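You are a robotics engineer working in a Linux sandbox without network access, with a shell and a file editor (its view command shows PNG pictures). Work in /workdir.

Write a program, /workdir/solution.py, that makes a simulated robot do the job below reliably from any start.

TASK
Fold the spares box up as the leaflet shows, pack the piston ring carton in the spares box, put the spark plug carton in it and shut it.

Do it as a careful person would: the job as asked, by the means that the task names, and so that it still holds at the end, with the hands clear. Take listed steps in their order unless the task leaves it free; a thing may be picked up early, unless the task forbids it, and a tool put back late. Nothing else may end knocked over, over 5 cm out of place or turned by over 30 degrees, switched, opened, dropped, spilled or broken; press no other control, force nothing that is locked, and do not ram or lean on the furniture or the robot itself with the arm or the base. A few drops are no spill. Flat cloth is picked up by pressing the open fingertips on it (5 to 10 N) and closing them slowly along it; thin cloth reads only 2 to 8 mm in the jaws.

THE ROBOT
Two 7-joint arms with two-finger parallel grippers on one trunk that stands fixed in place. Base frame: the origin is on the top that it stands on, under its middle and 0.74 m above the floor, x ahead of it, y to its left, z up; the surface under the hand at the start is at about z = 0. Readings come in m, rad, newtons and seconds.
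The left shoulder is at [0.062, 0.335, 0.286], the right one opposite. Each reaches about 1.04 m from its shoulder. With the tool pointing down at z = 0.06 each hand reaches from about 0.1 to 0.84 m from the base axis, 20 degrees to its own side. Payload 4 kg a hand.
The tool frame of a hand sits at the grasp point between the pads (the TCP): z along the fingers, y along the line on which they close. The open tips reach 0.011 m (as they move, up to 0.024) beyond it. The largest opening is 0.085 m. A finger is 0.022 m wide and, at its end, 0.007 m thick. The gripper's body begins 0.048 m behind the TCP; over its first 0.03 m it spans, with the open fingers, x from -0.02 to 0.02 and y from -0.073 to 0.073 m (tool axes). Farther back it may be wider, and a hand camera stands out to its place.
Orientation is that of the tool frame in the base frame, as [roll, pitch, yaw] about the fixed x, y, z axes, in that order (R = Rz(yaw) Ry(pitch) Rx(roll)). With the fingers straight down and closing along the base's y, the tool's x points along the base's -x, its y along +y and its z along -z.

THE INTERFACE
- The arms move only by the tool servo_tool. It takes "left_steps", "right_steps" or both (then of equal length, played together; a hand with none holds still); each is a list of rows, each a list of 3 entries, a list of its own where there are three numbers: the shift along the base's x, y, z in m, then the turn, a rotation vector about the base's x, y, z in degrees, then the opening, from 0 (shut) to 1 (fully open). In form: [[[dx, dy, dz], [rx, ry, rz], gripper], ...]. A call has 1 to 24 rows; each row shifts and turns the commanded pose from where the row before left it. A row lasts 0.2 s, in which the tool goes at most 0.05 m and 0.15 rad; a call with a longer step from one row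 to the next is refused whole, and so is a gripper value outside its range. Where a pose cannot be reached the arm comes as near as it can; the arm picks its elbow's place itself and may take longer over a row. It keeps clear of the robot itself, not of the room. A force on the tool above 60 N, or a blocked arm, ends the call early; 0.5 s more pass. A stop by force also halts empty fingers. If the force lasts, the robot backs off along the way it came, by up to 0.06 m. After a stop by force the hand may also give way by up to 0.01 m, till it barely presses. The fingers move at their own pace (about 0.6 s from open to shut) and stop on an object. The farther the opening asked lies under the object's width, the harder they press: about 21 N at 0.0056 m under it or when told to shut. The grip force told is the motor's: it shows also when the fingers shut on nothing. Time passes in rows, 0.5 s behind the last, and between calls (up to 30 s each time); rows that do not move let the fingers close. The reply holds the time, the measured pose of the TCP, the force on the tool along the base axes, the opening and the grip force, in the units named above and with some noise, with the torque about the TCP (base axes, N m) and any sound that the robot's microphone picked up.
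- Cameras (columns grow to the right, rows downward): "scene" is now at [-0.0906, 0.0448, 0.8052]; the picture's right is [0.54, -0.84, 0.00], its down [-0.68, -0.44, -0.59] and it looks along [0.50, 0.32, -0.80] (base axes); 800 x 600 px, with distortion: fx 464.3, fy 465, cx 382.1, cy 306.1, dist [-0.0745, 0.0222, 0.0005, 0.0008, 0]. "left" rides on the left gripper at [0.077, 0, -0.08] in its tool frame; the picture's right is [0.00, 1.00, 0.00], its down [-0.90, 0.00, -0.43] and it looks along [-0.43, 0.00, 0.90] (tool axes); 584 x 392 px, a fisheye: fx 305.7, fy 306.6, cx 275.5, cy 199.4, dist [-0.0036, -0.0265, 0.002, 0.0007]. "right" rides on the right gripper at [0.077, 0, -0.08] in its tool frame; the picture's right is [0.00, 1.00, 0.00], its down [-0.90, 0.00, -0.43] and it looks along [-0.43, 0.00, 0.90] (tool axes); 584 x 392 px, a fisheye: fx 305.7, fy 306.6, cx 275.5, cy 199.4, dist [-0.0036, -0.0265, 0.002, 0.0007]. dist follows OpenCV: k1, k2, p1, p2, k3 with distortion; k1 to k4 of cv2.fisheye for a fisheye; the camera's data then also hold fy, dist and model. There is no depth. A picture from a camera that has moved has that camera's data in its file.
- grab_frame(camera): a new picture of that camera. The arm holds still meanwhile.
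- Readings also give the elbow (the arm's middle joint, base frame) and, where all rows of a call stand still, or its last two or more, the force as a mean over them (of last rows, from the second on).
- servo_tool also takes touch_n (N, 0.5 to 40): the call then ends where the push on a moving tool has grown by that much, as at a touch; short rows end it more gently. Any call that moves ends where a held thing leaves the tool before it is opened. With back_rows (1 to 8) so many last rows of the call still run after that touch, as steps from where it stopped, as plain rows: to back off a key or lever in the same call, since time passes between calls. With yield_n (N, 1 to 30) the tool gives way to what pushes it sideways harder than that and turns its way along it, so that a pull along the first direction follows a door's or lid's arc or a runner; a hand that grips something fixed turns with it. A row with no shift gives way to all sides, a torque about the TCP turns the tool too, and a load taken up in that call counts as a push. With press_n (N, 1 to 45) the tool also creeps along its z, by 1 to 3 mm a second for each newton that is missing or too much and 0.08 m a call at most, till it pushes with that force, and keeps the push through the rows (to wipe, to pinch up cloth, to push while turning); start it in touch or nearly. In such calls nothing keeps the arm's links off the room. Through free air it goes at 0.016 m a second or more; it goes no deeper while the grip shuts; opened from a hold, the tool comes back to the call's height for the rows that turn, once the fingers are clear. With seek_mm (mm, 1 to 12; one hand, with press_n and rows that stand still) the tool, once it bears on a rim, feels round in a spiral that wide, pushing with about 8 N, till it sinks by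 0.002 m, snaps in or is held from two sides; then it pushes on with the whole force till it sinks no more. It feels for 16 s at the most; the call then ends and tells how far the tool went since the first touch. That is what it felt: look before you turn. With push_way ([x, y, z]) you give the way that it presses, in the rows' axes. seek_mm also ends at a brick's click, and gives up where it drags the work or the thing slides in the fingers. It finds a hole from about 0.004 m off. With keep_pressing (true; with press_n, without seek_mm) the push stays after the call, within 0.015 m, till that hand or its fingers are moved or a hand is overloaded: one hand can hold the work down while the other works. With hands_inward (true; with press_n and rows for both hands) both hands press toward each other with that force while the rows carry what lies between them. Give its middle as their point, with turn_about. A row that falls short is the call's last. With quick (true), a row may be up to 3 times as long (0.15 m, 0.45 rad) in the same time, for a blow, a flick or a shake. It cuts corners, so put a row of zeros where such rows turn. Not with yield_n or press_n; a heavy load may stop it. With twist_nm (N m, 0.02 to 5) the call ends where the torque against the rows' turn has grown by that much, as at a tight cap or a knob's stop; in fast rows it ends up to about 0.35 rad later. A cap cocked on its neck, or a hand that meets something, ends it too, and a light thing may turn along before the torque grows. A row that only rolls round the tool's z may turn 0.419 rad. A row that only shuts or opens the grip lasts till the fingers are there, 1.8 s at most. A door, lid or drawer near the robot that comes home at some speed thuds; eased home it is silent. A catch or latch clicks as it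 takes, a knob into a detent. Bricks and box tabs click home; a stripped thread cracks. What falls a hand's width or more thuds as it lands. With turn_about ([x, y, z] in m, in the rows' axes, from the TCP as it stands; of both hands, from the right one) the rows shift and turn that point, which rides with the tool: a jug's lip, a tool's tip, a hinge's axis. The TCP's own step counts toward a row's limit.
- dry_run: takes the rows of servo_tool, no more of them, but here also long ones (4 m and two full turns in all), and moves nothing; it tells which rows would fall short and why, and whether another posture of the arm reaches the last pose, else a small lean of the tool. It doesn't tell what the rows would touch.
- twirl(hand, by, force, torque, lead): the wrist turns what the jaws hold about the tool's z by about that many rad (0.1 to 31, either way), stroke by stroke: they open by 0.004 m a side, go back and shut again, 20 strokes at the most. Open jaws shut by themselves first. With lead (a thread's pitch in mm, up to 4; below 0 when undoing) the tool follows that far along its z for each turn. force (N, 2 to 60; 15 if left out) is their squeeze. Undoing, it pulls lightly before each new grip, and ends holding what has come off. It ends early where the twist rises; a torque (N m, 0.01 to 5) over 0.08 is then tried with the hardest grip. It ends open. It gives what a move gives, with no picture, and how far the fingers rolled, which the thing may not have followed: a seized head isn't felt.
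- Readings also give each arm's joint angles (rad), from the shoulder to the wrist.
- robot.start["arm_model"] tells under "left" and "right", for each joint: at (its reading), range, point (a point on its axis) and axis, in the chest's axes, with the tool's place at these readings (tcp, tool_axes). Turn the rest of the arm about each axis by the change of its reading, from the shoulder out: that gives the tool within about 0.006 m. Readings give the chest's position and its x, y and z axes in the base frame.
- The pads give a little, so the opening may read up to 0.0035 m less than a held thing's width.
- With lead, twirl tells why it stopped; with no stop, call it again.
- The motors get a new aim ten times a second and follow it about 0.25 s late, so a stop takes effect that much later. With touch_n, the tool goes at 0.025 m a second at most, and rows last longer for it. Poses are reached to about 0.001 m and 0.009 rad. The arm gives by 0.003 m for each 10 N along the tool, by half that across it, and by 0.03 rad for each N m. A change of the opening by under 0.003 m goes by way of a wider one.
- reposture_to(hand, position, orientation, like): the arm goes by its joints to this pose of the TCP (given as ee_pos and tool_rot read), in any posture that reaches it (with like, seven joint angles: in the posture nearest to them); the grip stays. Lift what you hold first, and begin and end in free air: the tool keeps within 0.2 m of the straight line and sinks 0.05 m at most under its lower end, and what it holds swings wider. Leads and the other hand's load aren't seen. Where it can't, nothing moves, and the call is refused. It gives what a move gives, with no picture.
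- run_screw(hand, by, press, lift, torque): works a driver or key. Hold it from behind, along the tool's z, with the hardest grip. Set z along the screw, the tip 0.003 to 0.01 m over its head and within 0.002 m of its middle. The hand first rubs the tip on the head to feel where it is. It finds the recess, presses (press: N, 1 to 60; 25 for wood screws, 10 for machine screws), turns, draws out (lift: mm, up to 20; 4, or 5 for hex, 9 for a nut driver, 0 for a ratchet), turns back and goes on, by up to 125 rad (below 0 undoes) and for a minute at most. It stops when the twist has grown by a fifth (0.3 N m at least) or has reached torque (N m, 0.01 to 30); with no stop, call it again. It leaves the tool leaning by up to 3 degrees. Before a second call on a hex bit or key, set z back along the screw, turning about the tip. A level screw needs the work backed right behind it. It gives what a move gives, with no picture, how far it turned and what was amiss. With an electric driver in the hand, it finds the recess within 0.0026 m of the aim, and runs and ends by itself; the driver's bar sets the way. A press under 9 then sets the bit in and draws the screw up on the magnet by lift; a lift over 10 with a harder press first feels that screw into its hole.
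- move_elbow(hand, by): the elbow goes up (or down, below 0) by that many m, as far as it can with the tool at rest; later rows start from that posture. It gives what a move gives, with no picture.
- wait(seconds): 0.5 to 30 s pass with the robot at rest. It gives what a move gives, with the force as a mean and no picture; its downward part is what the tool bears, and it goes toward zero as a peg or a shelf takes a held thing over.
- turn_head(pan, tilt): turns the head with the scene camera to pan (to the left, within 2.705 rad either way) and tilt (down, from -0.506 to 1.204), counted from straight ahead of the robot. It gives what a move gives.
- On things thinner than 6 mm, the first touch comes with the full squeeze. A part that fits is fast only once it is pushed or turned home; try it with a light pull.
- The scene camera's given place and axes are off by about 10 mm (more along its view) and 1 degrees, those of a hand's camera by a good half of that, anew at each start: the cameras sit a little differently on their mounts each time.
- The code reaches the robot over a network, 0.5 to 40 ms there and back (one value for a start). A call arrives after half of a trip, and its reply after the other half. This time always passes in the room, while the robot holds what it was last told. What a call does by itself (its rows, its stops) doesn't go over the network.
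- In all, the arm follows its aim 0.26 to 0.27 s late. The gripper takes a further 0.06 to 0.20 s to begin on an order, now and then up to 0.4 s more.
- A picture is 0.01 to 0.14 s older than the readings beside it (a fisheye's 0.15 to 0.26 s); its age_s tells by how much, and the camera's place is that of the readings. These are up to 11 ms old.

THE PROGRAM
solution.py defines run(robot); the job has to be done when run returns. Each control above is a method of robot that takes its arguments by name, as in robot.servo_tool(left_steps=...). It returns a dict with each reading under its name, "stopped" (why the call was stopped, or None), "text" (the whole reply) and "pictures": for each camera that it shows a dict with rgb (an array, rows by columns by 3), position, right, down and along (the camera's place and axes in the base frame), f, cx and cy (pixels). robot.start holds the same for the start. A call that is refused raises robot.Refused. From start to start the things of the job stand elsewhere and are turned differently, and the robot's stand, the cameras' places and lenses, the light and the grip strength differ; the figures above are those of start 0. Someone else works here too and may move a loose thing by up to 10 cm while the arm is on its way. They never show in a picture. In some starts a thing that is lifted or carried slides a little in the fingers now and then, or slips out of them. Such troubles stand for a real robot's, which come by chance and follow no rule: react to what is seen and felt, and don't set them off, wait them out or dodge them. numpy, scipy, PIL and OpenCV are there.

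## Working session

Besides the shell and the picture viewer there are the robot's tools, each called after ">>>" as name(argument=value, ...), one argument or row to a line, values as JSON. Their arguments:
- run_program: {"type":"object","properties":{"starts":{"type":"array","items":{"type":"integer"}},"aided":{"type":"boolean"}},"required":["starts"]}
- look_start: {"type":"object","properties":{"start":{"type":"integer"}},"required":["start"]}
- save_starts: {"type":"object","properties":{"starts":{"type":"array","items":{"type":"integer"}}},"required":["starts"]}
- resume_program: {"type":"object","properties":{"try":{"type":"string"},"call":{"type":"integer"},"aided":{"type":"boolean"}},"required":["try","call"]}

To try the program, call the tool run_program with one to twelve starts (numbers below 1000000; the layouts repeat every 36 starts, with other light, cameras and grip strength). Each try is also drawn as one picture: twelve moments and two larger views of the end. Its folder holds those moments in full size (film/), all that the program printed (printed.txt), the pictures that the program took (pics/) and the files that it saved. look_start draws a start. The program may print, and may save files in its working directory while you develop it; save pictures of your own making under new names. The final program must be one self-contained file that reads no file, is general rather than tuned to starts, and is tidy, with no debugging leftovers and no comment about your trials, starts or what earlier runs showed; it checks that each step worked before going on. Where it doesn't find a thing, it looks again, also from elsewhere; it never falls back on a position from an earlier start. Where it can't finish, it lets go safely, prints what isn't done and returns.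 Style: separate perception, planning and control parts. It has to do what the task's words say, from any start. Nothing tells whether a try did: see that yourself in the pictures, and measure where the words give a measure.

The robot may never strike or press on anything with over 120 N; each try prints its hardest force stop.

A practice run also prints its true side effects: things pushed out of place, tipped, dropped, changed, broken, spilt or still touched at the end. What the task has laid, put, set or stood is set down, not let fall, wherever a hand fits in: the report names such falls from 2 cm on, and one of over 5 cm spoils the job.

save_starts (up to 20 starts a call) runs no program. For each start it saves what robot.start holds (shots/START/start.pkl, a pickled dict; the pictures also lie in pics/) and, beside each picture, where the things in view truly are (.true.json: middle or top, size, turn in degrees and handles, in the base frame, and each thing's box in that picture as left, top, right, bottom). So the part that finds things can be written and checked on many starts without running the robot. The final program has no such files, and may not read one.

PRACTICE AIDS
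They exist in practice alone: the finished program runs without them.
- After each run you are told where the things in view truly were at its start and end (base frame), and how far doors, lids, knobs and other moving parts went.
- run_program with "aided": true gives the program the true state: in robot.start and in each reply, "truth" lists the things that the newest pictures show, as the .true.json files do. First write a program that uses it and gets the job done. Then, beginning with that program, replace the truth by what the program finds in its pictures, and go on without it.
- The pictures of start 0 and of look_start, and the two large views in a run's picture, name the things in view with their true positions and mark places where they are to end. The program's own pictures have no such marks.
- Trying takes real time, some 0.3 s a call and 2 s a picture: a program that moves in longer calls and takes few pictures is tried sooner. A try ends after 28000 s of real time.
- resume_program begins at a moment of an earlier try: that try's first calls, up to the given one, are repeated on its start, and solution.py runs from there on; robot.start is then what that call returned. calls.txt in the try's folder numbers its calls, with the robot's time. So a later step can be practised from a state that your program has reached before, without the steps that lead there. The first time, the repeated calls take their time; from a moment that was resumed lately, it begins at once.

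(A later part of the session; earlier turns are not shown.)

```bash
cd /workdir && cat src/e_plan.py src/f_watch.py src/g_job.py harness.py sm.sh
```

```text
# ============================================================================= planning

# The box is folded where both arms reach every edge of it with an upright hand; for the lid it is
# drawn further along, away from the left shoulder.
TRAY_PLACE = Frame(rot_z(-45) @ (0.105, 0.525, 0), -45)
LID_PLACE = TRAY_PLACE.moved(0.095)
PARKING = TRAY_PLACE.world((0.29, 0, 0))
EASY_REACH = 0.70                               # from shoulder to wrist
EASY_RISE = 80                                  # of the upper arm; a steeper one swings round
HIGH_WAY = 0.32                                 # clear of all that stands on the table
FRONT_LINE = -0.018                             # v at which the right hand works on the front wall
FINGER_ROOM = 0.008                             # between a carton and each open pad

TRIES = 4                                       # at any one step

RIGHT_READY = tip_pose(TRAY_PLACE, (0.345, -0.13, 0.15), attitude(45, -90, 15))
RIGHT_AWAY = tip_pose(TRAY_PLACE, (0.515, -0.42, 0.32), attitude(45))

# A lookout gives u and v of the point looked at, the hand's distance and the side of its camera.
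BLANK_LOOKOUTS = ((-0.05, 0, 0.24, 150), (-0.05, 0, 0.24, 90), (0.06, 0, 0.2, 0))
TABLE_LOOKOUTS = ((0.165, 0, 0.24, 0), (0.315, 0, 0.24, 0), (0.42, 0, 0.24, 45), (0.2, 0.1, 0.24, 90),
                  (0, 0.05, 0.24, 90), (-0.15, 0.05, 0.24, 90))

Fold = namedtuple("Fold", "panel crease outward length overfold seconds sink")

# Card keeps a little over half of a fold, and more when the fold is held: hence the overfolds.
FAR_SIDE = Fold("far side", (0, SIDE), 90, WALL, 147, 8, 0.004)
NEAR_SIDE = Fold("near side", (0, -SIDE), -90, WALL, 147, 8, 0.004)
FAR_WING = Fold("far wing", (-0.2, LID_SIDE), 90, WING, 155, 8, 0)
NEAR_WING = Fold("near wing", (-0.2, -LID_SIDE), -90, WING, 157, 8, 0)
# The flap is creased less, so that it springs against the front wall and keeps the lid shut.
LID_FLAP = Fold("flap", (-0.2557, 0), 180, FLAP, 108, 1, 0)


def clearance_over(box, least=0.05, most=HIGH_WAY, margin=0.018):
    """How high the fingertips have to pass, as a function of the place."""
    rim = box.rim_points()

    def clearance(place):
        beyond = np.maximum(np.linalg.norm(rim[:, :2] - place[:2], axis=1) - 0.07, 0)
        return np.clip((rim[:, 2] + margin - beyond).max(), least, most)

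    return clearance


def viewpoint(hand, target, distance, camera):
    """A pose whose tool points at `target`, leaning no more than the arm's ease asks."""
    toward = azimuth_of(SHOULDERS[hand] - target)
    attitudes = [attitude(camera, toward, lean) for lean in sorted(range(-36, 41, 2), key=abs)]
    poses = [Pose(target - R[:, 2] * distance, R, 0.0) for R in attitudes]
    return min(poses, key=lambda pose: max(0, wrist_distance(hand, pose) + 0.02 - EASY_REACH)
               + max(0, upper_arm_rise(hand, pose) - EASY_RISE) / 100)


def box_lookouts(box, panels):
    """From where to look at these panels: the best place first, then others."""
    u = -0.14 if {"far wing", "near wing", "flap"} & set(panels) else 0
    distance = max(0.21, box.height() + 0.06)
    return ((u, -0.02, distance, 90), (u - 0.04, 0, distance + 0.03, 45),
            (u + 0.04, 0.03, distance + 0.03, 120), (u, 0, distance + 0.03, 0))


def holding_attitude(frame, spot, left_elbow):
    """For the right hand: lean away from the far edge, within reach and clear of the left arm."""
    upper_arm = np.linspace(SHOULDERS[LEFT], left_elbow, 20)

    def strain(R):
        pose = tip_pose(frame, (*spot, 0.02), R)
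        room = np.linalg.norm(upper_arm - wrist_of(pose), axis=1).min()
        return max(0, wrist_distance(RIGHT, pose) - EASY_REACH) + max(0, 0.18 - room)

    return min((attitude(90, toward, lean) for lean in range(21, 42, 2) for toward in (-80, -95, -65, -50, -40, -30)
                if lean * np.sin(np.radians(-toward)) > 20), key=strain)


def front_point(wall, bend, along=INNER_WALL):
    """A point of the inner wall, with the front wall raised by `wall` and the inner wall bent on."""
    way = heading(0)
    return (vec(FRONT, FRONT_LINE, CARD / 2) + WALL * slope(way, wall)
            + WALL_TOP * slope(way, wall + bend / 2) + along * slope(way, wall + bend))


def lid_point(wall, lid, along, outside=CARD / 2):
    """A point of the lid's middle line, with the back wall and the lid folded by these angles."""
    way = heading(180)
    return (vec(BACK, 0, CARD / 2) + WALL * slope(way, wall) + along * slope(way, wall + lid)
            + outside * slope(way, wall + lid - 90))


def working_room(box):
    """The part of the table that the blank and the fingers round it will sweep over."""
    fingers = [(0.222, FRONT_LINE + v, 0) for v in (-0.015, 0.015)] + [*product((-0.13, 0.13), (-0.16, 0.16), [0])]
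    points = np.vstack([box.rim_points(), Box(TRAY_PLACE).rim_points(), TRAY_PLACE.world(fingers)])
    return cv2.convexHull(points[:, :2].astype(np.float32))[:, 0].astype(float)


def grip_outline(carton, place):
    """The room that the open fingers take on both sides of a carton."""
    return footprint(place, 0.03, carton.size[1] + 2 * (FINGER_ROOM + 0.014))


def carton_grip(carton, place, floor, opening):
    """The left hand upright over a carton that lies on `floor`, closing across its width."""
    outward = azimuth_of(place.origin - SHOULDERS[LEFT])
    R = attitude(outward + wrap(place.yaw - outward, 180))
    tips = floor + carton.size[2] - 0.013
    return Pose(place.origin + UP * (tips + tip_reach(carton.size[1])), R, opening)


def floor_under(place, box):
    return CARD if np.abs(box.frame.local(place.origin)).max() < SIDE else 0.0


def roomy_place(carton, box, cartons):
    """The nearest place to which a carton can slide, so that the open fingers fit round it."""
    start = cartons[carton]
    hindrances = [(polygon, 0.006) for polygon in box.walls()]
    hindrances += [(carton_outline(other, place), -0.006) for other, place in cartons.items() if other != carton]

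    def room(place):
        return min((gap_between(grip_outline(carton, place), outline) - wanted for outline, wanted in hindrances),
                   default=1)

    def reachable(place):
        return all(gap_between(carton_outline(carton, place), outline)
                   > min(0, gap_between(carton_outline(carton, start), outline)) for outline, _ in hindrances)

    if room(start) > 0:
        return start
    places = [place for way in range(0, 360, 30) for place in takewhile(
        reachable, (start.moved(*distance * heading(way)[:2]) for distance in np.arange(0.005, 0.051, 0.005)))]
    return max(places, key=lambda place: min(room(place), 0.006) - 0.1 * norm(place.origin - start.origin),
               default=start)


def cartons_in_the_way(box, cartons):
    room = working_room(box)
    return [carton for carton, place in cartons.items() if gap_between(carton_outline(carton, place), room) < 0.006]


def parking_place(carton, box, cartons, clutter):
    """A bare spot beside the working room, where the left hand can leave a carton and fetch it again."""
    room = working_room(box)
    others = [(carton_outline(other, place), grip_outline(other, place))
              for other, place in cartons.items() if other != carton]

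    def free(place):
        body, grip = carton_outline(carton, place), grip_outline(carton, place)
        return (gap_between(body, room) > 0.015 and TRAY_PLACE.local(body)[:, 1].max() < 0.1
                and wrist_distance(LEFT, carton_grip(carton, place, 0, 0)) < EASY_REACH + 0.015
                and all(min(gap_between(body, other_body), gap_between(grip, other_body),
                            gap_between(body, other_grip)) > 0.012 for other_body, other_grip in others))

    def drawback(place):
        busy = max(clutter(carton_outline(carton, place, 0.005)), clutter(grip_outline(carton, place)))
        return max(busy, 0.08) + 0.3 * norm(place.origin - PARKING)

    places = [TRAY_PLACE.moved(*spot) for spot in product(
        np.arange(0.2, 0.44, 0.01), np.arange(-0.12, 0.09, 0.01), (0, 45, 90, 135))]
    places = list(filter(free, places))
    if not places:
        raise Unfinished(f"there is no room to set the {carton.name} aside")
    return min(places, key=drawback)


def is_shut(box):
    return box.angles["back wall"] > 80 and box.angles["back wall"] + box.angles["lid"] > 175


def lies_inside(carton, place, box):
    """In the box, and clear of where the wings and the flap come down."""
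    u, v, _ = box.frame.local(carton_outline(carton, place)).T
    return u.min() > BACK and u.max() < 0.054 and np.abs(v).max() < 0.077

# ============================================================================= keeping watch

class Watch:
    """Knows where the things are, and takes the cameras round to find out."""

    def __init__(self, robot, arms):
        self.robot = robot
        self.arms = arms
        self.mount = np.zeros(6)                # of the left hand's camera
        self.box = None
        self.cartons = {}                       # where each was last seen
        self.in_view = []                       # the cartons seen at the last inspection
        self.right_away = False

    def expect(self, frame=None, angles=()):
        self.box = self.box.changed(frame, angles)

    def fly(self, hand, pose):
        if hand == RIGHT and self.right_away:
            self.right_away = False
            self.arms.fly(RIGHT, RIGHT_READY, lambda place: HIGH_WAY)
        self.arms.fly(hand, pose, clearance_over(self.box))

    def right_aside(self):
        if not self.right_away and norm(self.arms.aim[RIGHT].p - RIGHT_READY.p) > 0.01:
            self.fly(RIGHT, RIGHT_READY)
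            self.arms.straighten(RIGHT)

    def right_well_away(self):
        if not self.right_away:
            self.arms.fly(RIGHT, RIGHT_AWAY, lambda place: HIGH_WAY)
            self.arms.straighten(RIGHT)
            self.right_away = True

    def shoot(self, camera=LEFT):
        picture = self.robot.grab_frame(camera=camera)["pictures"][camera]
        spheres = np.vstack([hand_spheres(self.arms.measured(hand), hand == camera) for hand in SHOULDERS])
        return View(picture, self.mount if camera == LEFT else np.zeros(6), spheres)

    def look(self, frame, u, v, distance, camera):
        self.fly(LEFT, viewpoint(LEFT, frame.world((u, v, 0)), distance, frame.yaw + camera))
        self.arms.straighten(LEFT)
        return self.shoot()

    def head_views(self):
        yield self.shoot("scene")
        for pan in (0.6, 0.0, 1.2, -0.6):
            self.robot.turn_head(pan=pan, tilt=1.0)
            yield self.shoot("scene")

    def find_blank(self):
        for view in self.head_views():
            self.box, score = search_box(view, Box(Frame(view.middle, 0)), 0.3, ALL_TURNS)
            if score < BLANK_SEEN:
                continue
            if not self.box.frame.near(TRAY_PLACE, 0.42, 75):
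                raise Unfinished("the blank lies where the two hands cannot work on it")
            self.right_well_away()
            if self.measure_blank():
                return
        raise Unfinished("the blank is not to be found")

    def measure_blank(self):
        """Three views of the blank tell both its exact place and how the hand's camera sits."""
        self.mount = np.zeros(6)
        views = [self.look(self.box.frame, *lookout) for lookout in BLANK_LOOKOUTS]
        box, _ = search_box(views[1], self.box, 0.12, ALL_TURNS)
        self.box = fit_box(views, box, calibrate=True, reaches=(24, 16, 10, 6, 3, 2, 2))
        self.mount = views[0].mount
        return min(agreement([view], self.box) for view in views) > 0.65

    def inspect(self, panels=()):
        """Look the box over from above, to learn where it lies now and how `panels` stand."""
        views = []
        for lookout in box_lookouts(self.box, panels):
            try:
                self.right_aside()
                views = views[-1:] + [self.look(self.box.frame, *lookout)]
            except Setback:
                self.arms.withdraw()
                continue
            box = recognise(views, self.box, list(panels))
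            if box:
                self.box = box
                self.in_view = [carton for carton in CARTONS if self.spot(carton, views[-1:])]
                return
        raise Unfinished("the box cannot be made out")

    def confirm(self):
        """Make sure, from where the left hand is, that the box still lies as it was seen."""
        views = [self.shoot()]
        box = fit_box(views, self.box, reaches=(8, 5, 3))
        if agreement(views, box) < 0.3:
            raise Setback("the box is not where it was seen")

    def spot(self, carton, views):
        place, score = max((search_carton(view, carton, self.box.walls()) for view in views),
                           key=lambda found: found[1])
        if score > CARTON_SEEN:
            self.cartons[carton] = place
        return score > CARTON_SEEN

    def look_over_table(self):
        self.right_well_away()
        return [self.look(TRAY_PLACE, *lookout) for lookout in TABLE_LOOKOUTS[:2]]

    def find_cartons(self, cartons=CARTONS):
        views = self.look_over_table()
        for carton in cartons:
            further = ([self.look(TRAY_PLACE, *lookout)] for lookout in TABLE_LOOKOUTS[2:])
            if not (self.spot(carton, views) or any(self.spot(carton, more) for more in further)):
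                raise Unfinished(f"the {carton.name} is not to be found")

    def hover_over(self, carton):
        """Bring the open left hand over the carton, till it is seen right under the fingers."""
        self.right_well_away()
        for _ in range(4):
            place = self.cartons[carton]
            self.fly(LEFT, carton_grip(carton, place, 0.07, FULL_OPENING))
            if not self.spot(carton, [self.shoot()]):
                self.find_cartons([carton])
            if self.cartons[carton].near(place, 0.02, 180):
                return self.cartons[carton]
        raise Setback(f"the {carton.name} is not where it was seen")


# ============================================================================= the job

class Job:
    """Goes through the leaflet's steps; looks at the outcome of each and repeats it if need be."""

    def __init__(self, robot):
        self.arms = Arms(robot)
        self.watch = Watch(robot, self.arms)
        self.folder = Folder(self.arms, self.watch)
        self.carrier = Carrier(self.arms, self.watch)

    def stages(self):
        def fold(name, place, act, angles, slack):
            return name, partial(self.fold, name, place, act, angles, slack)

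        folder = self.folder
        return [
            ("finding the blank", self.watch.find_blank),
            ("finding the cartons", self.watch.find_cartons),
            fold("the far side", None, partial(folder.fold_far, FAR_SIDE),
                 {"far side": 85, "far back ear": -10, "far front ear": -10}, 4),
            fold("the near side", TRAY_PLACE, partial(folder.fold_near, NEAR_SIDE),
                 {"near side": 85, "near back ear": -10, "near front ear": -10}, 4),
            fold("the near ears", TRAY_PLACE, folder.fold_near_ears, {"near back ear": 89, "near front ear": 89}, 10),
            fold("the far ears", TRAY_PLACE, folder.fold_far_ears, {"far back ear": 89, "far front ear": 89}, 10),
            fold("the front wall", TRAY_PLACE, folder.fold_front,
                 {"front wall": 90, "wall top": 81, "inner wall": 98}, 15),
            fold("the far wing", LID_PLACE, partial(folder.fold_far, FAR_WING), {"far wing": 90}, 4.5),
            fold("the near wing", LID_PLACE, partial(folder.fold_near, NEAR_WING), {"near wing": 90}, 4.5),
            fold("the lid's flap", LID_PLACE, folder.fold_flap, {"flap": 58}, 15),
            fold("the back wall", LID_PLACE, folder.raise_lid, {"back wall": 45, "lid": 10}, 15),
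            *((f"packing the {carton.name}", partial(self.pack, carton)) for carton in CARTONS),
            ("shutting the lid", self.shut),
        ]

    def attempt(self, act, *arguments):
        """Whether `act` ran to its end; if not, the hands let go and withdraw."""
        try:
            act(*arguments)
        except Setback:
            self.arms.withdraw()
            return False
        return True

    def make_ready(self, place, parking=True):
        """Set aside the cartons that are in the way, and draw the box to `place` if one is asked."""
        watch = self.watch
        for _ in range(2 * TRIES):
            in_the_way = parking and cartons_in_the_way(watch.box, watch.cartons)
            if in_the_way:
                self.attempt(self.carrier.park, in_the_way[0])
            elif place and not watch.box.frame.near(place, 0.012, 4):
                self.attempt(self.folder.draw, place)
            else:
                return
            watch.inspect()
        raise Unfinished("the working place could not be put in order")

    def fold(self, name, place, act, angles, slack):
        for tried in range(TRIES):
            self.make_ready(place)
            smooth = self.attempt(act)
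            if smooth:
                self.watch.expect(angles=angles)
            self.watch.inspect(angles)
            lacking = max(angles[panel] - self.watch.box.angles[panel] for panel in leading_panels(angles))
            if lacking < slack + tried and (smooth or tried):
                return
        raise Unfinished(f"{name} would not stay folded")

    def is_packed(self, carton):
        return carton in self.watch.in_view and lies_inside(carton, self.watch.cartons[carton], self.watch.box)

    def pack(self, carton):
        for tried in range(TRIES + 2):
            smooth = self.attempt(self.carrier.pack, carton)
            self.watch.inspect()
            if self.is_packed(carton) and (smooth or tried >= TRIES - 1):
                return
        raise Unfinished(f"the {carton.name} could not be laid in the box")

    def shut(self):
        for carton in CARTONS:
            if not self.is_packed(carton):
                self.pack(carton)
        angles = {"back wall": 88, "lid": 92}
        for _ in range(TRIES):
            self.make_ready(LID_PLACE, parking=False)
            if self.attempt(self.folder.shut_lid):
                self.watch.expect(angles={**angles, "flap": 87})
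            self.watch.inspect(angles)
            if is_shut(self.watch.box):
                return
        raise Unfinished("the lid would not stay shut")


def run(robot):
    job = Job(robot)
    stages = job.stages()
    for index, (_, work) in enumerate(stages):
        try:
            work()
        except (Unfinished, Setback, robot.Refused) as trouble:
            job.arms.withdraw()
            print(f"Stopped, because {trouble}. Not done: {', '.join(name for name, _ in stages[index:])}.")
            return
    print("The spares box is folded, packed and shut.")
"dev harness: logging proxy + truth stubs"
import sys, inspect, pickle, time, os, glob, traceback, copy
import numpy as np
import core
from core import *
NAMES={'far side':'right side','near side':'left side','far front ear':'right front ear','far back ear':'right back ear','near front ear':'left front ear','near back ear':'left back ear',
 'front wall':'front wall','wall top':'wall top','inner wall':'inner wall','back wall':'back wall','lid':'lid','flap':'lid flap','far wing':'right lid wing','near wing':'left lid wing'}
SHORT={'far side':'fs','near side':'ns','far front ear':'ffe','far back ear':'fbe','near front ear':'nfe','near back ear':'nbe','front wall':'fw','wall top':'wt','inner wall':'iw','back wall':'bw','lid':'lid','flap':'fl','far wing':'fwi','near wing':'nwi'}
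def true_box(T,fresh,hint=-45):
    b=T['spares box']; yaw=wrap(b['yaw']-90-hint,180)+hint; R=rot_z(yaw)[:2,:2]
    P={'right side':(0,.0864),'left side':(0,-.0864),'front wall':(.0715,0),'back wall':(-.0716,0),'lid':None}
    E=[np.array(b['centre'][:2])]
    for n,p in P.items():
        if p and 'spares box '+n in fresh and 'spares box' in fresh: E.append(np.array(T['spares box '+n]['pivot'][:2])-R@p)
    ang={k:0. for k in PANELS}
    for k,n in NAMES.items():
        if 'spares box '+n in T: ang[k]=T['spares box '+n]['now']
    return Box(Frame(np.mean(E,0),yaw),ang)
class Proxy:
    def __init__(s,robot):
        s._r=robot; s.start=robot.start; s.T={}; s.fresh=set(); s.n=0; s.job=None; s.log=open('log.txt','a',buffering=1); s.last={}; s.stage=''; s.pics=0; s.seen={}
        s.see(robot.start)
    def see(s,r):
        s.fresh=set()
        for t in r.get('truth',[]): s.T[t['name']]=t; s.fresh.add(t['name'])
    def truth(s): return true_box(s.T,s.fresh) if 'spares box' in s.T else None
    def say(s,*a): print(*a,file=s.log)
    def __getattr__(s,name):
        f=getattr(s._r,name)
        if name=='Refused': return f
        def call(**kw):
            try: r=f(**kw)
            except s._r.Refused as e: s.say('  REFUSED',name,str(e)[:200]); raise
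            s.n+=1; s.see(r)
            try: s.note(name,kw,r)
            except Exception: s.say(traceback.format_exc())
            return r
        return call
    def note(s,name,kw,r):
        fr=sys._getframe(2); st=[]
        while fr:
            if fr.f_code.co_filename.endswith('core.py'): st.append(fr.f_code.co_name)
            fr=fr.f_back
        st=[x for x in st[::-1] if x not in('do','<lambda>','run','move','<listcomp>','<genexpr>','attempt','fold','shoot','look')]
        tb=s.truth(); box=s.job.watch.box if s.job and s.job.watch.box else tb
        o=f"{s.n} {r.get('time_s',0):.0f}s {'/'.join(st[-2:])}"
        if name=='grab_frame':
            s.pics+=1; f=f"v{s.n:03d}_{kw['camera']}.pkl"
            pickle.dump(dict(pic=r['pictures'][kw['camera']],hand=kw['camera'],stage=s.stage,stack=st,reading={k:v for k,v in r.items() if k!='pictures'},
                truth=tb and (tb.frame.origin,tb.frame.yaw,tb.angles),belief=box and (box.frame.origin,box.frame.yaw,box.angles),T=copy.deepcopy(s.T),mount=s.job.watch.mount,spheres=np.vstack([hand_spheres(s.job.arms.measured(h),h==kw['camera']) for h in SHOULDERS])),open(f,'wb')); o+=' '+f
        hands=[h for h in SHOULDERS if h+'_steps' in kw] or ([h for h in SHOULDERS if np.linalg.norm(r[h+'_force'])>2] if name=='wait' else [])
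        for h in hands:
            R=Rotation.from_euler('xyz',r[h+'_tool_rot']).as_matrix(); tip=np.array(r[h+'_ee_pos'])+R[:,2]*tip_reach(r[h+'_width'])
            F=np.array(r.get(h+'_mean force',r[h+'_force'])); fm=box.frame if box else Frame((0,0),0)
            o+=f" {h[0]}({','.join('%.0f'%x if abs(x)>10 else '%.1f'%x for x in fm.local(tip)*1000)})"
            if np.linalg.norm(F)>1.8: o+=f" F({','.join('%.0f'%x for x in F@fm.R)})"
            if r[h+'_width']>0.0008: o+=f" w{r[h+'_width']*1000:.0f}"
        if hands and 'roll_front' in st:
            o+=' L(%s)'%','.join('%.0f'%x for x in np.array(r['left_force'])@box.frame.R)
        if name=='reposture_to': o+=' '+' '.join('%.2f'%x for x in r[kw['hand']+'_joint angles'])+' like '+' '.join('%.2f'%x for x in kw['like'])+' off %.1f'%(1000*norm(np.array(r[kw['hand']+'_ee_pos'])-kw['position']))
        if tb and 'spares box' in s.fresh:
            if box:
                e=box.frame.local(tb.frame.origin)*1000; y=wrap(tb.frame.yaw-box.frame.yaw)
                if np.abs(e).max()>1.5 or abs(y)>1: o+=f" box({e[0]:.0f},{e[1]:.0f},{y:.0f}d)"
            if s.T['spares box']['tilt']>1: o+=f" tilt{s.T['spares box']['tilt']}"
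        if tb:
            for k,a in tb.angles.items():
                if k in SHORT and abs(a-s.last.get(k,0))>=1.5: o+=f" {SHORT[k]}={a:.0f}"; s.last[k]=a
        extra=[l for l in r['text'].split('\n') if not l.startswith(('time_s','left_','right_','chest','head','left joints','right joints'))]
        if name!='grab_frame': o+=' '+' '.join(extra)[:200]
        s.say(o)
        if name!='grab_frame':
            with open('q.txt','a') as fq: print(s.n,s.stage,*[h[0]+' '+' '.join('%.2f'%x for x in r[h+'_joint angles']) for h in SHOULDERS],file=fq)
        for n,t in s.T.items():
            if 'carton' in n and n in s.fresh:
                c=np.array(t['centre']); old=s.seen.get(n)
                if old is not None and np.linalg.norm(c-old)>0.004 and not {'bring','set_down'}&set(st): s.say('   moved',n,np.round(old,3),np.round(c,3),t['yaw'],'tilt',t.get('tilt'))
                s.seen[n]=c
def summary(p):
    tb=p.truth()
    if tb: p.say('==',p.stage,'%.0fs'%(time.time()-p.t0),' '.join(f"{SHORT[k]}={a:.0f}" for k,a in tb.angles.items() if k in SHORT and abs(a)>1.5))
def spy(p):
    def e(b):
        t=p.truth()
        if not t: return ''
        d=t.frame.local(b.frame.origin)*1000; return 'err(%.1f,%.1f,%.1fd)'%(d[0],d[1],wrap(b.frame.yaw-t.frame.yaw))
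    rec=core.recognise
    def recognise(views,box,panels):
        n=p.searches; b=rec(views,box,panels); t=p.truth()
        p.say('  SEE',len(views),'search'*(p.searches-n),*(('NONE',) if b is None else (e(b),'ag%.2f'%agreement(views,b),*[f"{SHORT[k]}={b.angles[k]:.0f}/{t.angles[k] if t else 0:.0f}({agreement(views,b,[k]):.2f})" for k in panels])))
        return b
    core.recognise=recognise; p.searches=0
    for nm in('search_box','search_folds'):
        def mk(f):
            def g(*a): p.searches+=1; return f(*a)
            return g
        setattr(core,nm,mk(getattr(core,nm)))
    fit=core.fit_box
    def fit_box(views,box,*a,**k):
        b=fit(views,box,*a,**k); who=sys._getframe(1).f_code.co_name
        if who in('confirm','measure_blank'): p.say('  FIT',who,e(b),*['ag%.2f/%d'%(agreement([v],b),len(Outline(v,b).panel)) for v in views])
        return b
    core.fit_box=fit_box
    sc=core.search_carton
    def search_carton(view,c,w):
        pl,score=sc(view,c,w); t=p.T.get(c.name); st=[f.function for f in inspect.stack(0)]
        if t:
            d=norm(pl.origin[:2]-t['centre'][:2])*1000
            if 'hover_over' in st and 'find_cartons' not in st or score>CARTON_SEEN and d>12: p.say('  CARTON',c.name[:6],'%.2f'%score,'off %.0f %.0fd'%(d,wrap(pl.yaw-t['yaw'],180)),'z%.0f tilt%s'%(pl.origin[2]*1000,t.get('tilt')) if pl.origin[2]>1e-4 or t.get('tilt',0)>3 else '')
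        return pl,score
    core.search_carton=search_carton
    init=core.Setback.__init__
    def told(s,*a): init(s,*a); p.say('  SETBACK',*a)
    core.Setback.__init__=told
def go(robot,until=None,hook=None):
    p=Proxy(robot); job=p.job=core.Job(p); p.t0=time.time(); first=0; saved={}; spy(p)
    key=lambda r:np.r_[r['time_s']/100,r['left_ee_pos'],r['right_ee_pos'],r['left_joint angles'],r['right_joint angles']]
    if robot.start['time_s']>0:
        best=min(((np.abs(S['key']-key(robot.start)).max(),f,S) for f in glob.glob('/workdir/runs/*/stages.pkl') for S in pickle.load(open(f,'rb')).values()),key=lambda x:x[0])
        S=best[2]; p.say('resumed',best[:2],S['next']); first=S['next']; p.n=S['n']; p.T={**S['T'],**p.T}
        job.arms.aim=S['aim']; job.arms.clicks=S['clicks']; job.watch.__dict__.update(S['watch'])
    try:
        for i,(name,step) in enumerate(job.stages()):
            if i<first: continue
            p.stage=name
            if hook: hook(name,job,p)
            step(); summary(p)
            saved[i]=copy.deepcopy(dict(key=key(job.arms.reading),next=i+1,n=p.n,T=p.T,aim=job.arms.aim,clicks=job.arms.clicks,
                watch={k:v for k,v in job.watch.__dict__.items() if k not in('arms','robot')}))
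            pickle.dump(saved,open('stages.pkl','wb'))
            if name==until: break
    except Exception:
        p.say('FAILED',p.stage,traceback.format_exc()[-700:]); summary(p)
#!/bin/bash
# summary of the last run call (or run number $1)
cd /workdir; n=${1:-$(ls runs | tail -1 | cut -c1-3)}
for d in runs/${n}_*; do echo "## $d"; grep -E "^==" $d/log.txt | tail -1; grep -E "stopped in|REFUSED|short by|SETBACK|moved|search|NONE" $d/log.txt | grep -vE "changed by as much|left the tool" | cut -c1-200; grep -A14 FAILED $d/log.txt | grep -E "FAILED|Setback|Error|Unfin" | cut -c1-150; done
```

```bash
cd /workdir && for s in 21 14; do echo "#### $s"; awk '/== the far ears/{f=1} f{print} /== the front wall|FAILED/{if(f)exit}' runs/054_start$s/log.txt | head -75 | cut -c1-210; done
```

```text
#### 21
== the far ears 378s fs=85 ffe=90 fbe=88 ns=86 nfe=87 nbe=87
149 316s fly/fly l(-41,-18,76) 
150 319s hold_down/lower l(-40,-18,19) 
151 321s press/shift l(-39,-17,5.5) F(-0,0,8) 
152 322s press/shift l(-39,-17,5.1) F(-4,-2,28) 
153 324s press/shift l(-39,-17,5.3) F(1,-0,19) 
154 326s fly/fly r(197,-19,55) 
155 0s fold_front/confirm v155_left.pkl
  FIT confirm err(0.2,0.3,-0.3d) ag0.78/45
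156 328s curl_front/meet_edge r(195,-18,8.2) 
157 329s curl_front/meet_edge r(195,-20,1.5) 
158 331s meet_edge/shift r(189,-20,0.7) F(6,-1,0) 
159 332s meet_edge/shift r(189,-20,0.6) F(7,-1,-0) 
160 333s meet_edge/shift r(189,-20,0.3) F(10,-1,1) 
161 336s fold_front/curl_front r(162,-21,56) 
162 337s fold_front/curl_front r(204,-19,15) 
163 338s curl_front/meet_edge r(197,-20,9.2) 
164 340s curl_front/meet_edge r(196,-20,2.8) 
165 341s meet_edge/shift r(188,-19,0.4) F(3,-0,-0) 
166 342s meet_edge/shift r(188,-19,0.5) F(6,1,0) 
167 344s meet_edge/shift r(188,-19,0.2) F(7,-1,1) 
168 345s meet_edge/shift r(188,-19,0.3) F(8,-1,1) 
169 348s fold_front/curl_front r(115,-20,84) F(2,1,1) box(-2,-0,0d) fw=35 wt=53 iw=14 
170 351s fold_front/curl_front r(205,-20,34) box(-2,-0,0d) fw=12 wt=23 iw=1 
171 354s fold_front/roll_front r(178,-18,30) F(3,-0,2) L(-3,-1,19) box(-2,-0,0d) 
172 360s fold_front/roll_front r(41,-19,69) F(3,-1,3) L(-3,-1,20) box(-2,-0,0d) fw=91 wt=56 iw=10 ffe=95 nfe=96 
173 363s fold_front/roll_front r(61,-21,62) F(-0,1,2) w48 L(-3,-1,20) box(-2,-0,0d) wt=63 
174 366s fold_front/roll_front r(55,-20,12) F(-2,1,2) w38 L(-3,-1,20) wt=98 iw=48 fs=91 ffe=92 ns=91 nfe=92 
175 368s fold_front/roll_front r(58,-22,11) F(-3,1,-0) w29 L(-4,-0,20) iw=59 nfe=90 
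176 370s fold_front/roll_front r(60,-22,11) F(-6,1,0) w24 L(-2,0,21) fw=89 wt=93 iw=68 ffe=90 
177 371s fold_front/roll_front r(65,-21,12) F(-5,-0,2) w16 L(-0,-0,19) wt=75 iw=96 
178 373s fold_front/roll_front r(65,-21,12) F(-4,-5,9) w16 L(-0,0,19) iw=97 
179 374s fold_front/roll_front r(68,-20,9.8) w30 L(0,-0,20) iw=91 
180 375s roll_front/shift r(68,-20,77) w30 L(-1,-1,19) fw=52 wt=54 iw=52 fs=86 ns=86 nfe=87 
181 376s fold_front/click_tabs r(66,-20,65) 
182 378s fold_front/click_tabs r(67,-19,56) F(-1,-1,4) fw=49 wt=61 iw=61 fs=90 ns=90 
183 379s click_tabs/shift r(67,-21,82) wt=54 iw=52 fs=86 ns=86 
184 381s fold_front/click_tabs r(67,-51,67) 
185 383s fold_front/click_tabs r(66,-48,56) F(-0,-3,7) wt=61 iw=61 fs=90 ffe=92 ns=90 nfe=89 
186 384s click_tabs/shift r(67,-48,80) wt=54 iw=52 fs=86 ffe=90 ns=86 nfe=87 
187 386s fold_front/click_tabs r(68,44,67) 
188 388s fold_front/click_tabs r(66,47,56) F(-0,-2,5) wt=61 iw=60 fs=89 ffe=93 ns=90 nfe=90 
189 388s click_tabs/shift r(67,46,81) wt=54 iw=52 fs=86 ffe=90 ns=86 nfe=87 
  SETBACK the tabs did not click home
190 390s withdraw/shift r(66,40,121) 
191 392s withdraw/shift l(-72,-4.9,115) 
192 395s fly/fly r(352,-126,152) 
193 399s fly/fly l(0.2,-19,187) 
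194 0s inspect v194_left.pkl
  SEE 1 searchsearch err(-0.6,-1.1,-0.4d) ag0.76 fw=41/50(0.66) wt=74/54(0.69) iw=2/52(0.56)
195 411s fly/fly l(-40,-17,76) 
196 414s hold_down/lower l(-39,-17,20) 
197 416s press/shift l(-40,-16,5.6) F(-2,0,11) 
198 417s press/shift l(-40,-16,5.3) F(-2,-1,25) 
199 420s fly/fly r(201,-19,51) 
200 0s fold_front/confirm v200_left.pkl
  FIT confirm err(0.2,0.1,-0.3d) ag0.86/46
201 423s fold_front/roll_front r(173,-19,27) L(-2,-0,26) 
202 428s fold_front/roll_front r(37,-19,67) L(-2,-1,26) 
203 432s fold_front/roll_front r(60,-19,59) w48 L(-1,-1,25) fw=12 wt=58 iw=58 
204 435s fold_front/roll_front r(54,-18,9.5) F(-2,2,2) w38 L(-0,-1,26) fw=1 wt=82 iw=92 nfe=94 
205 437s fold_front/roll_front r(57,-19,9.8) F(-3,3,1) w29 L(-1,-2,24) fw=4 wt=83 
206 438s fold_front/roll_front r(62,-19,11) F(-3,2,1) w19 L(-1,-0,25) fw=6 iw=90 ns=84 nfe=95 
207 440s fold_front/roll_front r(65,-19,11) F(-2,3,2) w3 L(-0,-1,25) 
208 441s fold_front/roll_front r(65,-19,8.9) F(-2,1,6) w3 L(-1,-1,25) wt=85 
209 443s fold_front/roll_front r(64,-18,11) F(-4,4,3) w32 L(-0,-1,24) fw=-0 wt=78 iw=93 nfe=92 
210 444s roll_front/shift r(67,-20,77) w30 L(-1,-1,24) fw=14 wt=54 iw=52 nfe=87 
211 445s fold_front/click_tabs r(64,-21,64) 
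212 447s fold_front/click_tabs r(64,-19,51) 
213 448s click_tabs/shift r(63,-20,80) 
214 450s fold_front/click_tabs r(64,-50,65) 
215 451s fold_front/click_tabs r(65,-46,53) F(-0,2,4) ns=86 
216 452s click_tabs/shift r(65,-49,80) nfe=85 
217 454s fold_front/click_tabs r(67,44,66) 
218 456s fold_front/click_tabs r(65,45,52) 
#### 14
== the far ears 323s fs=86 ffe=90 fbe=89 ns=86 nfe=89 nbe=88
119 260s fly/fly l(-40,-19,76) 
120 263s hold_down/lower l(-40,-18,19) 
121 265s press/shift l(-40,-18,5.5) F(-1,0,10) 
122 266s press/shift l(-40,-18,5.2) F(-2,-2,25) 
123 269s fly/fly r(199,-17,55) 
124 0s fold_front/confirm v124_left.pkl
  FIT confirm err(0.5,0.7,0.8d) ag0.89/48
125 271s curl_front/meet_edge r(196,-18,8.6) 
126 272s curl_front/meet_edge r(196,-17,3.2) 
127 274s meet_edge/shift r(189,-17,0.5) F(5,1,1) 
128 275s meet_edge/shift r(189,-17,0.6) F(8,-1,2) 
129 276s meet_edge/shift r(189,-17,0.6) F(9,-1,3) 
130 279s fold_front/curl_front r(163,-16,58) 
131 281s fold_front/curl_front r(204,-17,14) 
132 282s curl_front/meet_edge r(196,-17,9.0) 
133 284s curl_front/meet_edge r(195,-16,2.7) 
134 285s meet_edge/shift r(189,-17,0.0) F(6,-1,1) 
135 286s meet_edge/shift r(189,-17,0.0) F(7,-2,2) 
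136 288s meet_edge/shift r(189,-17,0.0) F(8,-1,1) 
137 291s fold_front/curl_front r(114,-16,82) box(-0,2,-1d) 
138 294s fold_front/curl_front r(203,-18,33) box(-0,2,-1d) 
139 298s fold_front/roll_front r(175,-18,29) L(-2,-1,25) 
140 303s fold_front/roll_front r(38,-18,67) L(-2,-1,25) 
141 307s fold_front/roll_front r(60,-18,59) w48 L(-2,-0,24) 
142 309s fold_front/roll_front r(56,-18,10) w38 L(-2,-1,25) 
143 311s fold_front/roll_front r(59,-18,11) w28 L(-1,1,25) 
144 313s fold_front/roll_front r(64,-18,10) w18 L(-3,-1,24) 
145 314s fold_front/roll_front r(67,-18,11) w3 L(-2,-0,25) 
146 316s fold_front/roll_front r(67,-17,8.7) F(-0,-2,3) w3 L(-2,-1,24) ns=88 
147 317s fold_front/roll_front r(67,-18,8.5) w30 L(-2,-1,26) ns=86 
148 318s roll_front/shift r(66,-18,76) w30 L(-2,1,25) 
149 320s fold_front/click_tabs r(65,-18,64) 
150 322s fold_front/click_tabs r(65,-18,50) 
151 323s click_tabs/shift r(65,-17,81) 
152 324s fold_front/click_tabs r(66,-48,65) box(0,2,-1d) 
153 326s fold_front/click_tabs r(65,-46,53) F(0,1,3) 
154 327s click_tabs/shift r(65,-48,81) nfe=88 
155 330s fold_front/click_tabs r(65,46,65) 
156 332s fold_front/click_tabs r(64,46,52) F(0,-1,2) 
157 333s click_tabs/shift r(65,46,80) 
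  SETBACK the tabs did not click home
158 335s withdraw/shift r(65,39,120) 
159 337s withdraw/shift l(-70,-5.2,111) box(-0,2,-1d) 
160 342s fly/fly r(343,-135,154) box(-0,2,-1d) 
161 344s right_aside/straighten 0.46 0.64 0.03 1.42 -0.14 0.84 -0.37 like 0.46 0.64 0.00 1.42 0.00 1.08 -0.48 off 0.2 box(-0,2,-1d) 
162 348s fly/fly l(-1.0,-21,187) box(-0,2,-1d) 
163 0s inspect v163_left.pkl box(-0,2,-1d)
  SEE 1  err(-0.3,-1.4,0.7d) ag0.92 fw=1/0(0.95) wt=-1/0(0.96) iw=-1/-1(0.96)
164 352s fly/fly l(-40,-18,75) 
165 355s hold_down/lower l(-40,-18,18) 
166 357s press/shift l(-40,-18,5.3) F(1,-1,10) 
167 358s press/shift l(-40,-18,5.0) F(-1,-1,24) 
168 361s fly/fly r(199,-17,50) 
169 0s fold_front/confirm v169_left.pkl
  FIT confirm err(0.5,0.5,0.7d) ag0.91/49
170 362s curl_front/meet_edge r(195,-18,5.7) 
171 364s curl_front/meet_edge r(195,-18,0.0) 
172 365s meet_edge/shift r(189,-18,0.1) F(4,2,0) 
173 367s meet_edge/shift r(189,-18,0.1) F(8,-0,2) box(0,2,-1d) 
174 368s meet_edge/shift r(189,-18,0.2) F(9,1,1) box(0,2,-1d) 
175 370s fold_front/curl_front r(169,-18,56) F(6,0,3) fw=16 wt=21 iw=14 
176 372s fold_front/curl_front r(204,-18,12) fw=-0 wt=5 iw=-0 
177 373s curl_front/meet_edge r(195,-18,7.1) 
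178 374s curl_front/meet_edge r(196,-18,0.1) 
179 376s meet_edge/shift r(189,-18,-0.1) F(4,-0,1) 
180 377s meet_edge/shift r(189,-18,-0.1) F(6,1,2) 
181 378s meet_edge/shift r(189,-18,-0.1) F(7,0,1) 
182 382s fold_front/curl_front r(116,-17,80) F(3,1,1) fw=34 wt=55 iw=14 
183 385s fold_front/curl_front r(204,-18,31) fw=12 wt=24 iw=1 
184 388s fold_front/roll_front r(177,-18,27) F(4,-1,2) L(-2,-1,24) wt=28 
185 394s fold_front/roll_front r(39,-18,67) F(4,1,2) L(-2,-0,25) fw=91 wt=62 iw=11 ffe=94 nfe=94 
186 397s fold_front/roll_front r(61,-18,58) F(-0,-0,3) w49 L(-2,-1,24) fw=86 wt=74 ffe=91 nfe=91 
187 400s fold_front/roll_front r(55,-18,10) F(-2,2,3) w38 L(-1,-0,24) fw=89 wt=97 iw=48 fs=90 ns=90 
188 401s fold_front/roll_front r(58,-18,7.6) F(-2,2,0) w30 L(-2,-0,24) iw=60 ffe=90 nfe=90 
```

```bash
cd /workdir && for d in runs/054_start{8,10,11,12,13,15,17,18,19,20} runs/049_start{1,2,3}; do echo "## $d $(grep -E '== the far ears' $d/log.txt | cut -d' ' -f6-)"; grep -B3 -E "roll_front" $d/log.txt | grep -E "FIT|roll_front" | tail -9 | sed -E 's/^[0-9]+ [0-9]+s (fold_front\/)?roll_front(\/shift)? //; s/ L\([^)]*\)//' | cut -c1-120 | tr '\n' '|'; echo; done
```

```text
## runs/054_start8 fs=87 ffe=89 fbe=91 ns=85 nfe=90 nbe=89
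r(40,-19,66) F(3,1,4) fw=91 wt=62 iw=10 ffe=95 nfe=95 |r(60,-20,58) F(-0,-1,3) w49 fw=89 wt=73 ffe=93 |r(55,-18,9.1) F(-2,1,2) w37 fw=90 wt=98 iw=50 fs=90 ns=90 nfe=92 |r(59,-18,6.9) F(-3,2,-0) w28 fw=89 iw=61 ffe=90 nfe=90 |r(62,-19,7.3) F(-5,2,0) w21 box(-1,1,-1d) wt=82 iw=85 fs=89 ns=89 |r(68,-19,8.2) F(-2,2,1) w10 box(-0,1,-1d) wt=72 iw=108 |r(68,-19,8.2) F(-1,-2,8) w10 box(-0,1,-1d) |r(68,-19,6.1) w30 box(-0,1,-1d) wt=76 iw=103 |r(69,-20,73) w30 box(-0,1,-1d) |
## runs/054_start10 fs=87 ffe=92 fbe=91 ns=86 nfe=90 nbe=91
r(41,-16,66) F(2,-1,3) box(1,2,0d) fw=91 wt=62 iw=12 nfe=94 |r(61,-17,58) F(-1,0,3) w49 box(1,2,0d) fw=89 wt=73 iw=10 |r(55,-18,7.5) F(-3,3,0) w38 box(1,2,0d) wt=98 iw=47 fs=91 ns=91 nfe=92 |r(60,-17,7.2) F(-2,2,-0) w28 box(1,2,0d) iw=60 |r(65,-17,7.6) F(-3,0,0) w20 box(1,2,0d) wt=80 iw=87 ffe=90 nfe=90 |r(70,-17,8.4) w9 box(2,2,0d) wt=71 iw=109 |r(70,-17,8.4) F(3,-2,6) w9 box(2,2,0d) |r(70,-17,5.7) w30 box(2,2,0d) wt=76 iw=103 |r(68,-16,73) w30 box(2,2,0d) |
## runs/054_start11 fs=86 ffe=89 fbe=91 ns=86 nfe=88 nbe=88
r(41,-18,66) F(3,-2,5) fw=91 wt=62 iw=11 ffe=94 nfe=94 |r(62,-19,59) F(-0,1,3) w48 fw=88 wt=72 ffe=92 nfe=92 |r(56,-18,10) F(-2,2,2) w37 fw=90 wt=98 iw=50 fs=90 ns=90 |r(59,-18,9.1) F(-3,2,1) w29 iw=59 ffe=90 nfe=90 |r(62,-19,9.1) F(-4,3,0) w22 wt=86 iw=79 |r(68,-19,9.9) F(-2,1,2) w9 wt=71 iw=109 |r(68,-19,9.9) F(-2,-2,8) w9 |r(69,-19,7.7) w30 wt=76 iw=102 |r(69,-18,74) w30 |
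## runs/054_start12 fs=86 ffe=89 fbe=92 ns=84 nfe=90 nbe=89
r(40,-18,67) F(4,-0,2) fw=91 wt=61 iw=11 ffe=94 nfe=94 |r(61,-18,59) F(-1,1,3) w49 fw=88 wt=70 ffe=92 |r(56,-18,8.9) F(-2,2,1) w39 fw=90 wt=97 iw=48 fs=91 ns=91 nfe=92 |r(60,-17,8.2) w29 iw=60 ffe=90 nfe=90 |r(64,-18,9.1) F(-3,2,0) w20 fw=89 wt=81 iw=86 |r(70,-17,10) F(0,-0,2) w9 wt=71 iw=109 |r(70,-17,10) F(4,-5,11) w9 |r(69,-18,6.1) w30 wt=76 iw=103 |r(67,-21,75) w30 |
## runs/054_start13 fs=86 ffe=89 fbe=89 ns=86 nfe=89 nbe=90
r(38,-18,65) F(1,1,4) fw=91 wt=66 iw=10 ffe=94 nfe=95 |r(61,-17,56) F(-0,0,3) w48 fw=86 wt=77 ffe=92 nfe=92 |r(55,-18,6.8) F(-3,1,1) w37 fw=89 wt=97 iw=49 fs=90 ffe=90 ns=90 nfe=90 |r(60,-18,5.7) w27 iw=63 |r(64,-17,7.1) F(-2,-1,-0) w20 wt=80 iw=88 |r(69,-18,7.8) w9 wt=71 iw=109 |r(69,-17,7.7) F(3,-3,8) w9 |r(67,-18,4.9) w30 wt=76 iw=103 |r(68,-18,72) w30 |
## runs/054_start15 fs=87 ffe=89 fbe=90 ns=86 nfe=89 nbe=89
r(42,-18,67) F(2,-0,3) fw=91 wt=61 iw=10 ffe=92 nfe=94 |r(62,-19,58) F(-0,0,3) w49 fw=89 wt=72 |r(56,-18,9.5) F(-2,1,2) w37 fw=90 wt=98 iw=50 fs=91 ns=91 nfe=92 |r(59,-19,7.7) F(-3,2,-0) w29 iw=60 ffe=90 |r(63,-19,8.2) F(-4,2,1) w21 fw=89 wt=82 iw=84 nfe=90 |r(68,-19,9.0) F(-2,1,2) w9 wt=72 iw=108 |r(69,-19,8.9) F(-2,-2,9) w9 |r(70,-19,6.4) w30 wt=77 iw=102 |r(70,-19,75) w30 ns=89 |
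## runs/054_start17 fs=87 ffe=89 fbe=90 ns=87 nfe=90 nbe=88
r(40,-17,66) F(1,0,4) fw=91 wt=62 iw=11 ffe=93 nfe=93 |r(62,-16,57) F(-0,-1,3) w48 fw=88 wt=75 iw=9 ffe=92 nfe=91 |r(56,-18,7.0) F(-4,2,0) w38 fw=90 wt=98 iw=48 fs=91 ns=91 |r(60,-18,5.2) F(-2,2,-0) w29 iw=60 ffe=90 nfe=90 |r(64,-18,5.8) F(-3,2,-1) w22 fw=89 wt=83 iw=83 |r(70,-18,7.0) F(2,-1,1) w9 box(2,1,0d) wt=73 iw=108 fs=88 ns=88 |r(70,-18,6.9) F(3,-7,8) w9 box(2,1,0d) |r(68,-17,5.0) w30 wt=76 iw=103 |r(67,-16,74) w30 |
## runs/054_start18 fs=86 ffe=88 fbe=90 ns=86 nfe=90 nbe=90
r(40,-19,66) F(3,0,4) fw=91 wt=63 iw=10 ffe=94 nfe=94 |r(61,-18,58) F(-1,0,3) w49 wt=72 |r(55,-19,8.9) F(-2,1,2) w37 wt=98 iw=49 fs=90 ffe=91 ns=90 nfe=91 |r(59,-19,8.6) F(-2,0,-0) w29 fw=89 iw=60 nfe=90 |r(63,-19,8.8) F(-4,-1,1) w20 wt=81 iw=86 fs=89 ffe=90 ns=89 |r(68,-19,9.4) F(-1,-3,2) w9 wt=73 iw=107 |r(68,-19,9.3) F(-1,-5,8) w9 |r(69,-19,6.3) w30 wt=76 iw=103 |r(68,-18,74) w30 |
## runs/054_start19 fs=86 ffe=89 fbe=91 ns=86 nfe=89 nbe=89
r(39,-18,66) F(2,-2,2) fw=91 wt=62 iw=11 ffe=95 nfe=95 |r(60,-18,59) F(-0,1,3) w48 wt=71 |r(56,-18,10) F(-1,0,2) w38 wt=98 iw=50 fs=90 ffe=92 ns=90 nfe=92 |r(58,-18,8.7) F(-3,2,1) w28 iw=59 |r(62,-18,8.2) F(-4,2,1) w22 fw=89 wt=86 iw=78 ffe=90 nfe=90 |r(68,-18,9.2) F(-1,1,3) w9 wt=71 iw=109 |r(68,-18,9.2) F(0,-4,11) w9 |r(69,-18,5.6) w30 wt=76 iw=103 |r(71,-20,74) w30 |
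## runs/054_start20 fs=87 ffe=90 fbe=88 ns=87 nfe=89 nbe=88
r(42,-18,65) F(2,-1,4) box(0,0,-1d) fw=91 wt=64 iw=11 ffe=93 nfe=92 |r(62,-19,57) F(-1,-1,3) w49 box(0,0,-1d) fw=89 wt=74 |r(56,-19,7.0) F(-3,2,-2) w38 box(0,1,-1d) wt=97 iw=50 fs=90 ffe=91 ns=90 nfe=90 |r(59,-19,4.7) F(-4,3,-0) w29 box(1,0,-1d) iw=60 |r(63,-20,5.5) F(-5,3,0) w22 box(1,0,-1d) wt=84 iw=82 |r(69,-20,6.3) F(-2,-1,-0) w10 box(1,0,-1d) wt=71 iw=109 |r(69,-19,6.3) F(-0,-8,6) w10 box(1,0,-1d) |r(69,-18,5.4) w30 box(1,0,-1d) wt=76 iw=102 |r(69,-19,73) w30 box(1,0,-1d) |
## runs/049_start1 fs=87 ffe=88 fbe=89 ns=86 nfe=88 nbe=88
r(38,-19,66) F(2,1,3) fw=91 wt=63 iw=11 ffe=93 nfe=94 |r(60,-20,59) F(-1,1,3) w48 fw=88 wt=72 ffe=92 |r(55,-18,12) F(0,-0,5) w37 fw=90 wt=98 iw=47 fs=90 ns=90 nfe=92 |r(59,-18,11) F(1,0,3) w29 iw=58 |r(62,-18,11) F(-0,3,3) w23 fw=89 wt=91 iw=72 ffe=90 nfe=90 |r(69,-18,12) F(2,1,5) w9 wt=71 iw=109 fs=88 ns=88 |r(69,-18,12) F(4,-6,14) w9 |r(66,-19,6.2) w30 wt=75 iw=104 |r(67,-20,75) w30 |
## runs/049_start2 fs=87 ffe=88 fbe=87 ns=86 nfe=89 nbe=88
r(42,-17,65) F(3,1,4) fw=91 wt=63 iw=11 ffe=94 nfe=94 |r(62,-19,58) F(-1,1,3) w48 fw=88 wt=73 iw=10 ffe=92 nfe=92 |r(57,-18,9.4) F(-2,0,3) w38 fw=90 wt=98 iw=48 fs=91 ns=91 |r(60,-19,7.0) F(-3,2,-1) w29 fw=89 iw=60 ffe=90 nfe=90 |r(63,-19,6.9) F(-4,1,0) w23 box(2,-0,-0d) wt=87 iw=77 |r(70,-19,7.9) F(-1,-1,1) w9 box(2,0,-0d) wt=71 iw=109 |r(70,-19,7.8) F(0,-4,7) w9 box(2,0,-0d) |r(69,-18,5.7) w30 box(2,0,-0d) wt=76 iw=103 ns=89 |r(70,-17,75) w30 box(2,0,-0d) |
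## runs/049_start3 fs=87 ffe=89 fbe=90 ns=85 nfe=89 nbe=89
r(40,-18,65) F(3,1,3) fw=91 wt=63 iw=11 ffe=94 nfe=95 |r(61,-19,58) F(-0,1,3) w49 fw=88 wt=73 ffe=92 |r(55,-20,8.9) F(-2,1,1) w38 box(-0,2,-0d) fw=90 wt=98 iw=50 fs=90 ns=90 nfe=92 |r(60,-19,8.1) F(-2,-1,1) w29 box(-0,2,-0d) iw=61 ffe=90 nfe=90 |r(63,-19,8.9) F(-4,-1,2) w20 box(-0,2,-0d) fw=89 wt=81 iw=86 |r(68,-20,9.5) F(-3,-0,2) w9 box(-0,2,-0d) wt=72 iw=108 |r(68,-19,9.4) F(-2,-4,8) w9 box(-0,2,-0d) |r(69,-19,6.0) w30 box(-0,2,-0d) wt=77 iw=102 |r(69,-20,74) F(1,-0,-2) w30 box(-0,2,-0d) |
```

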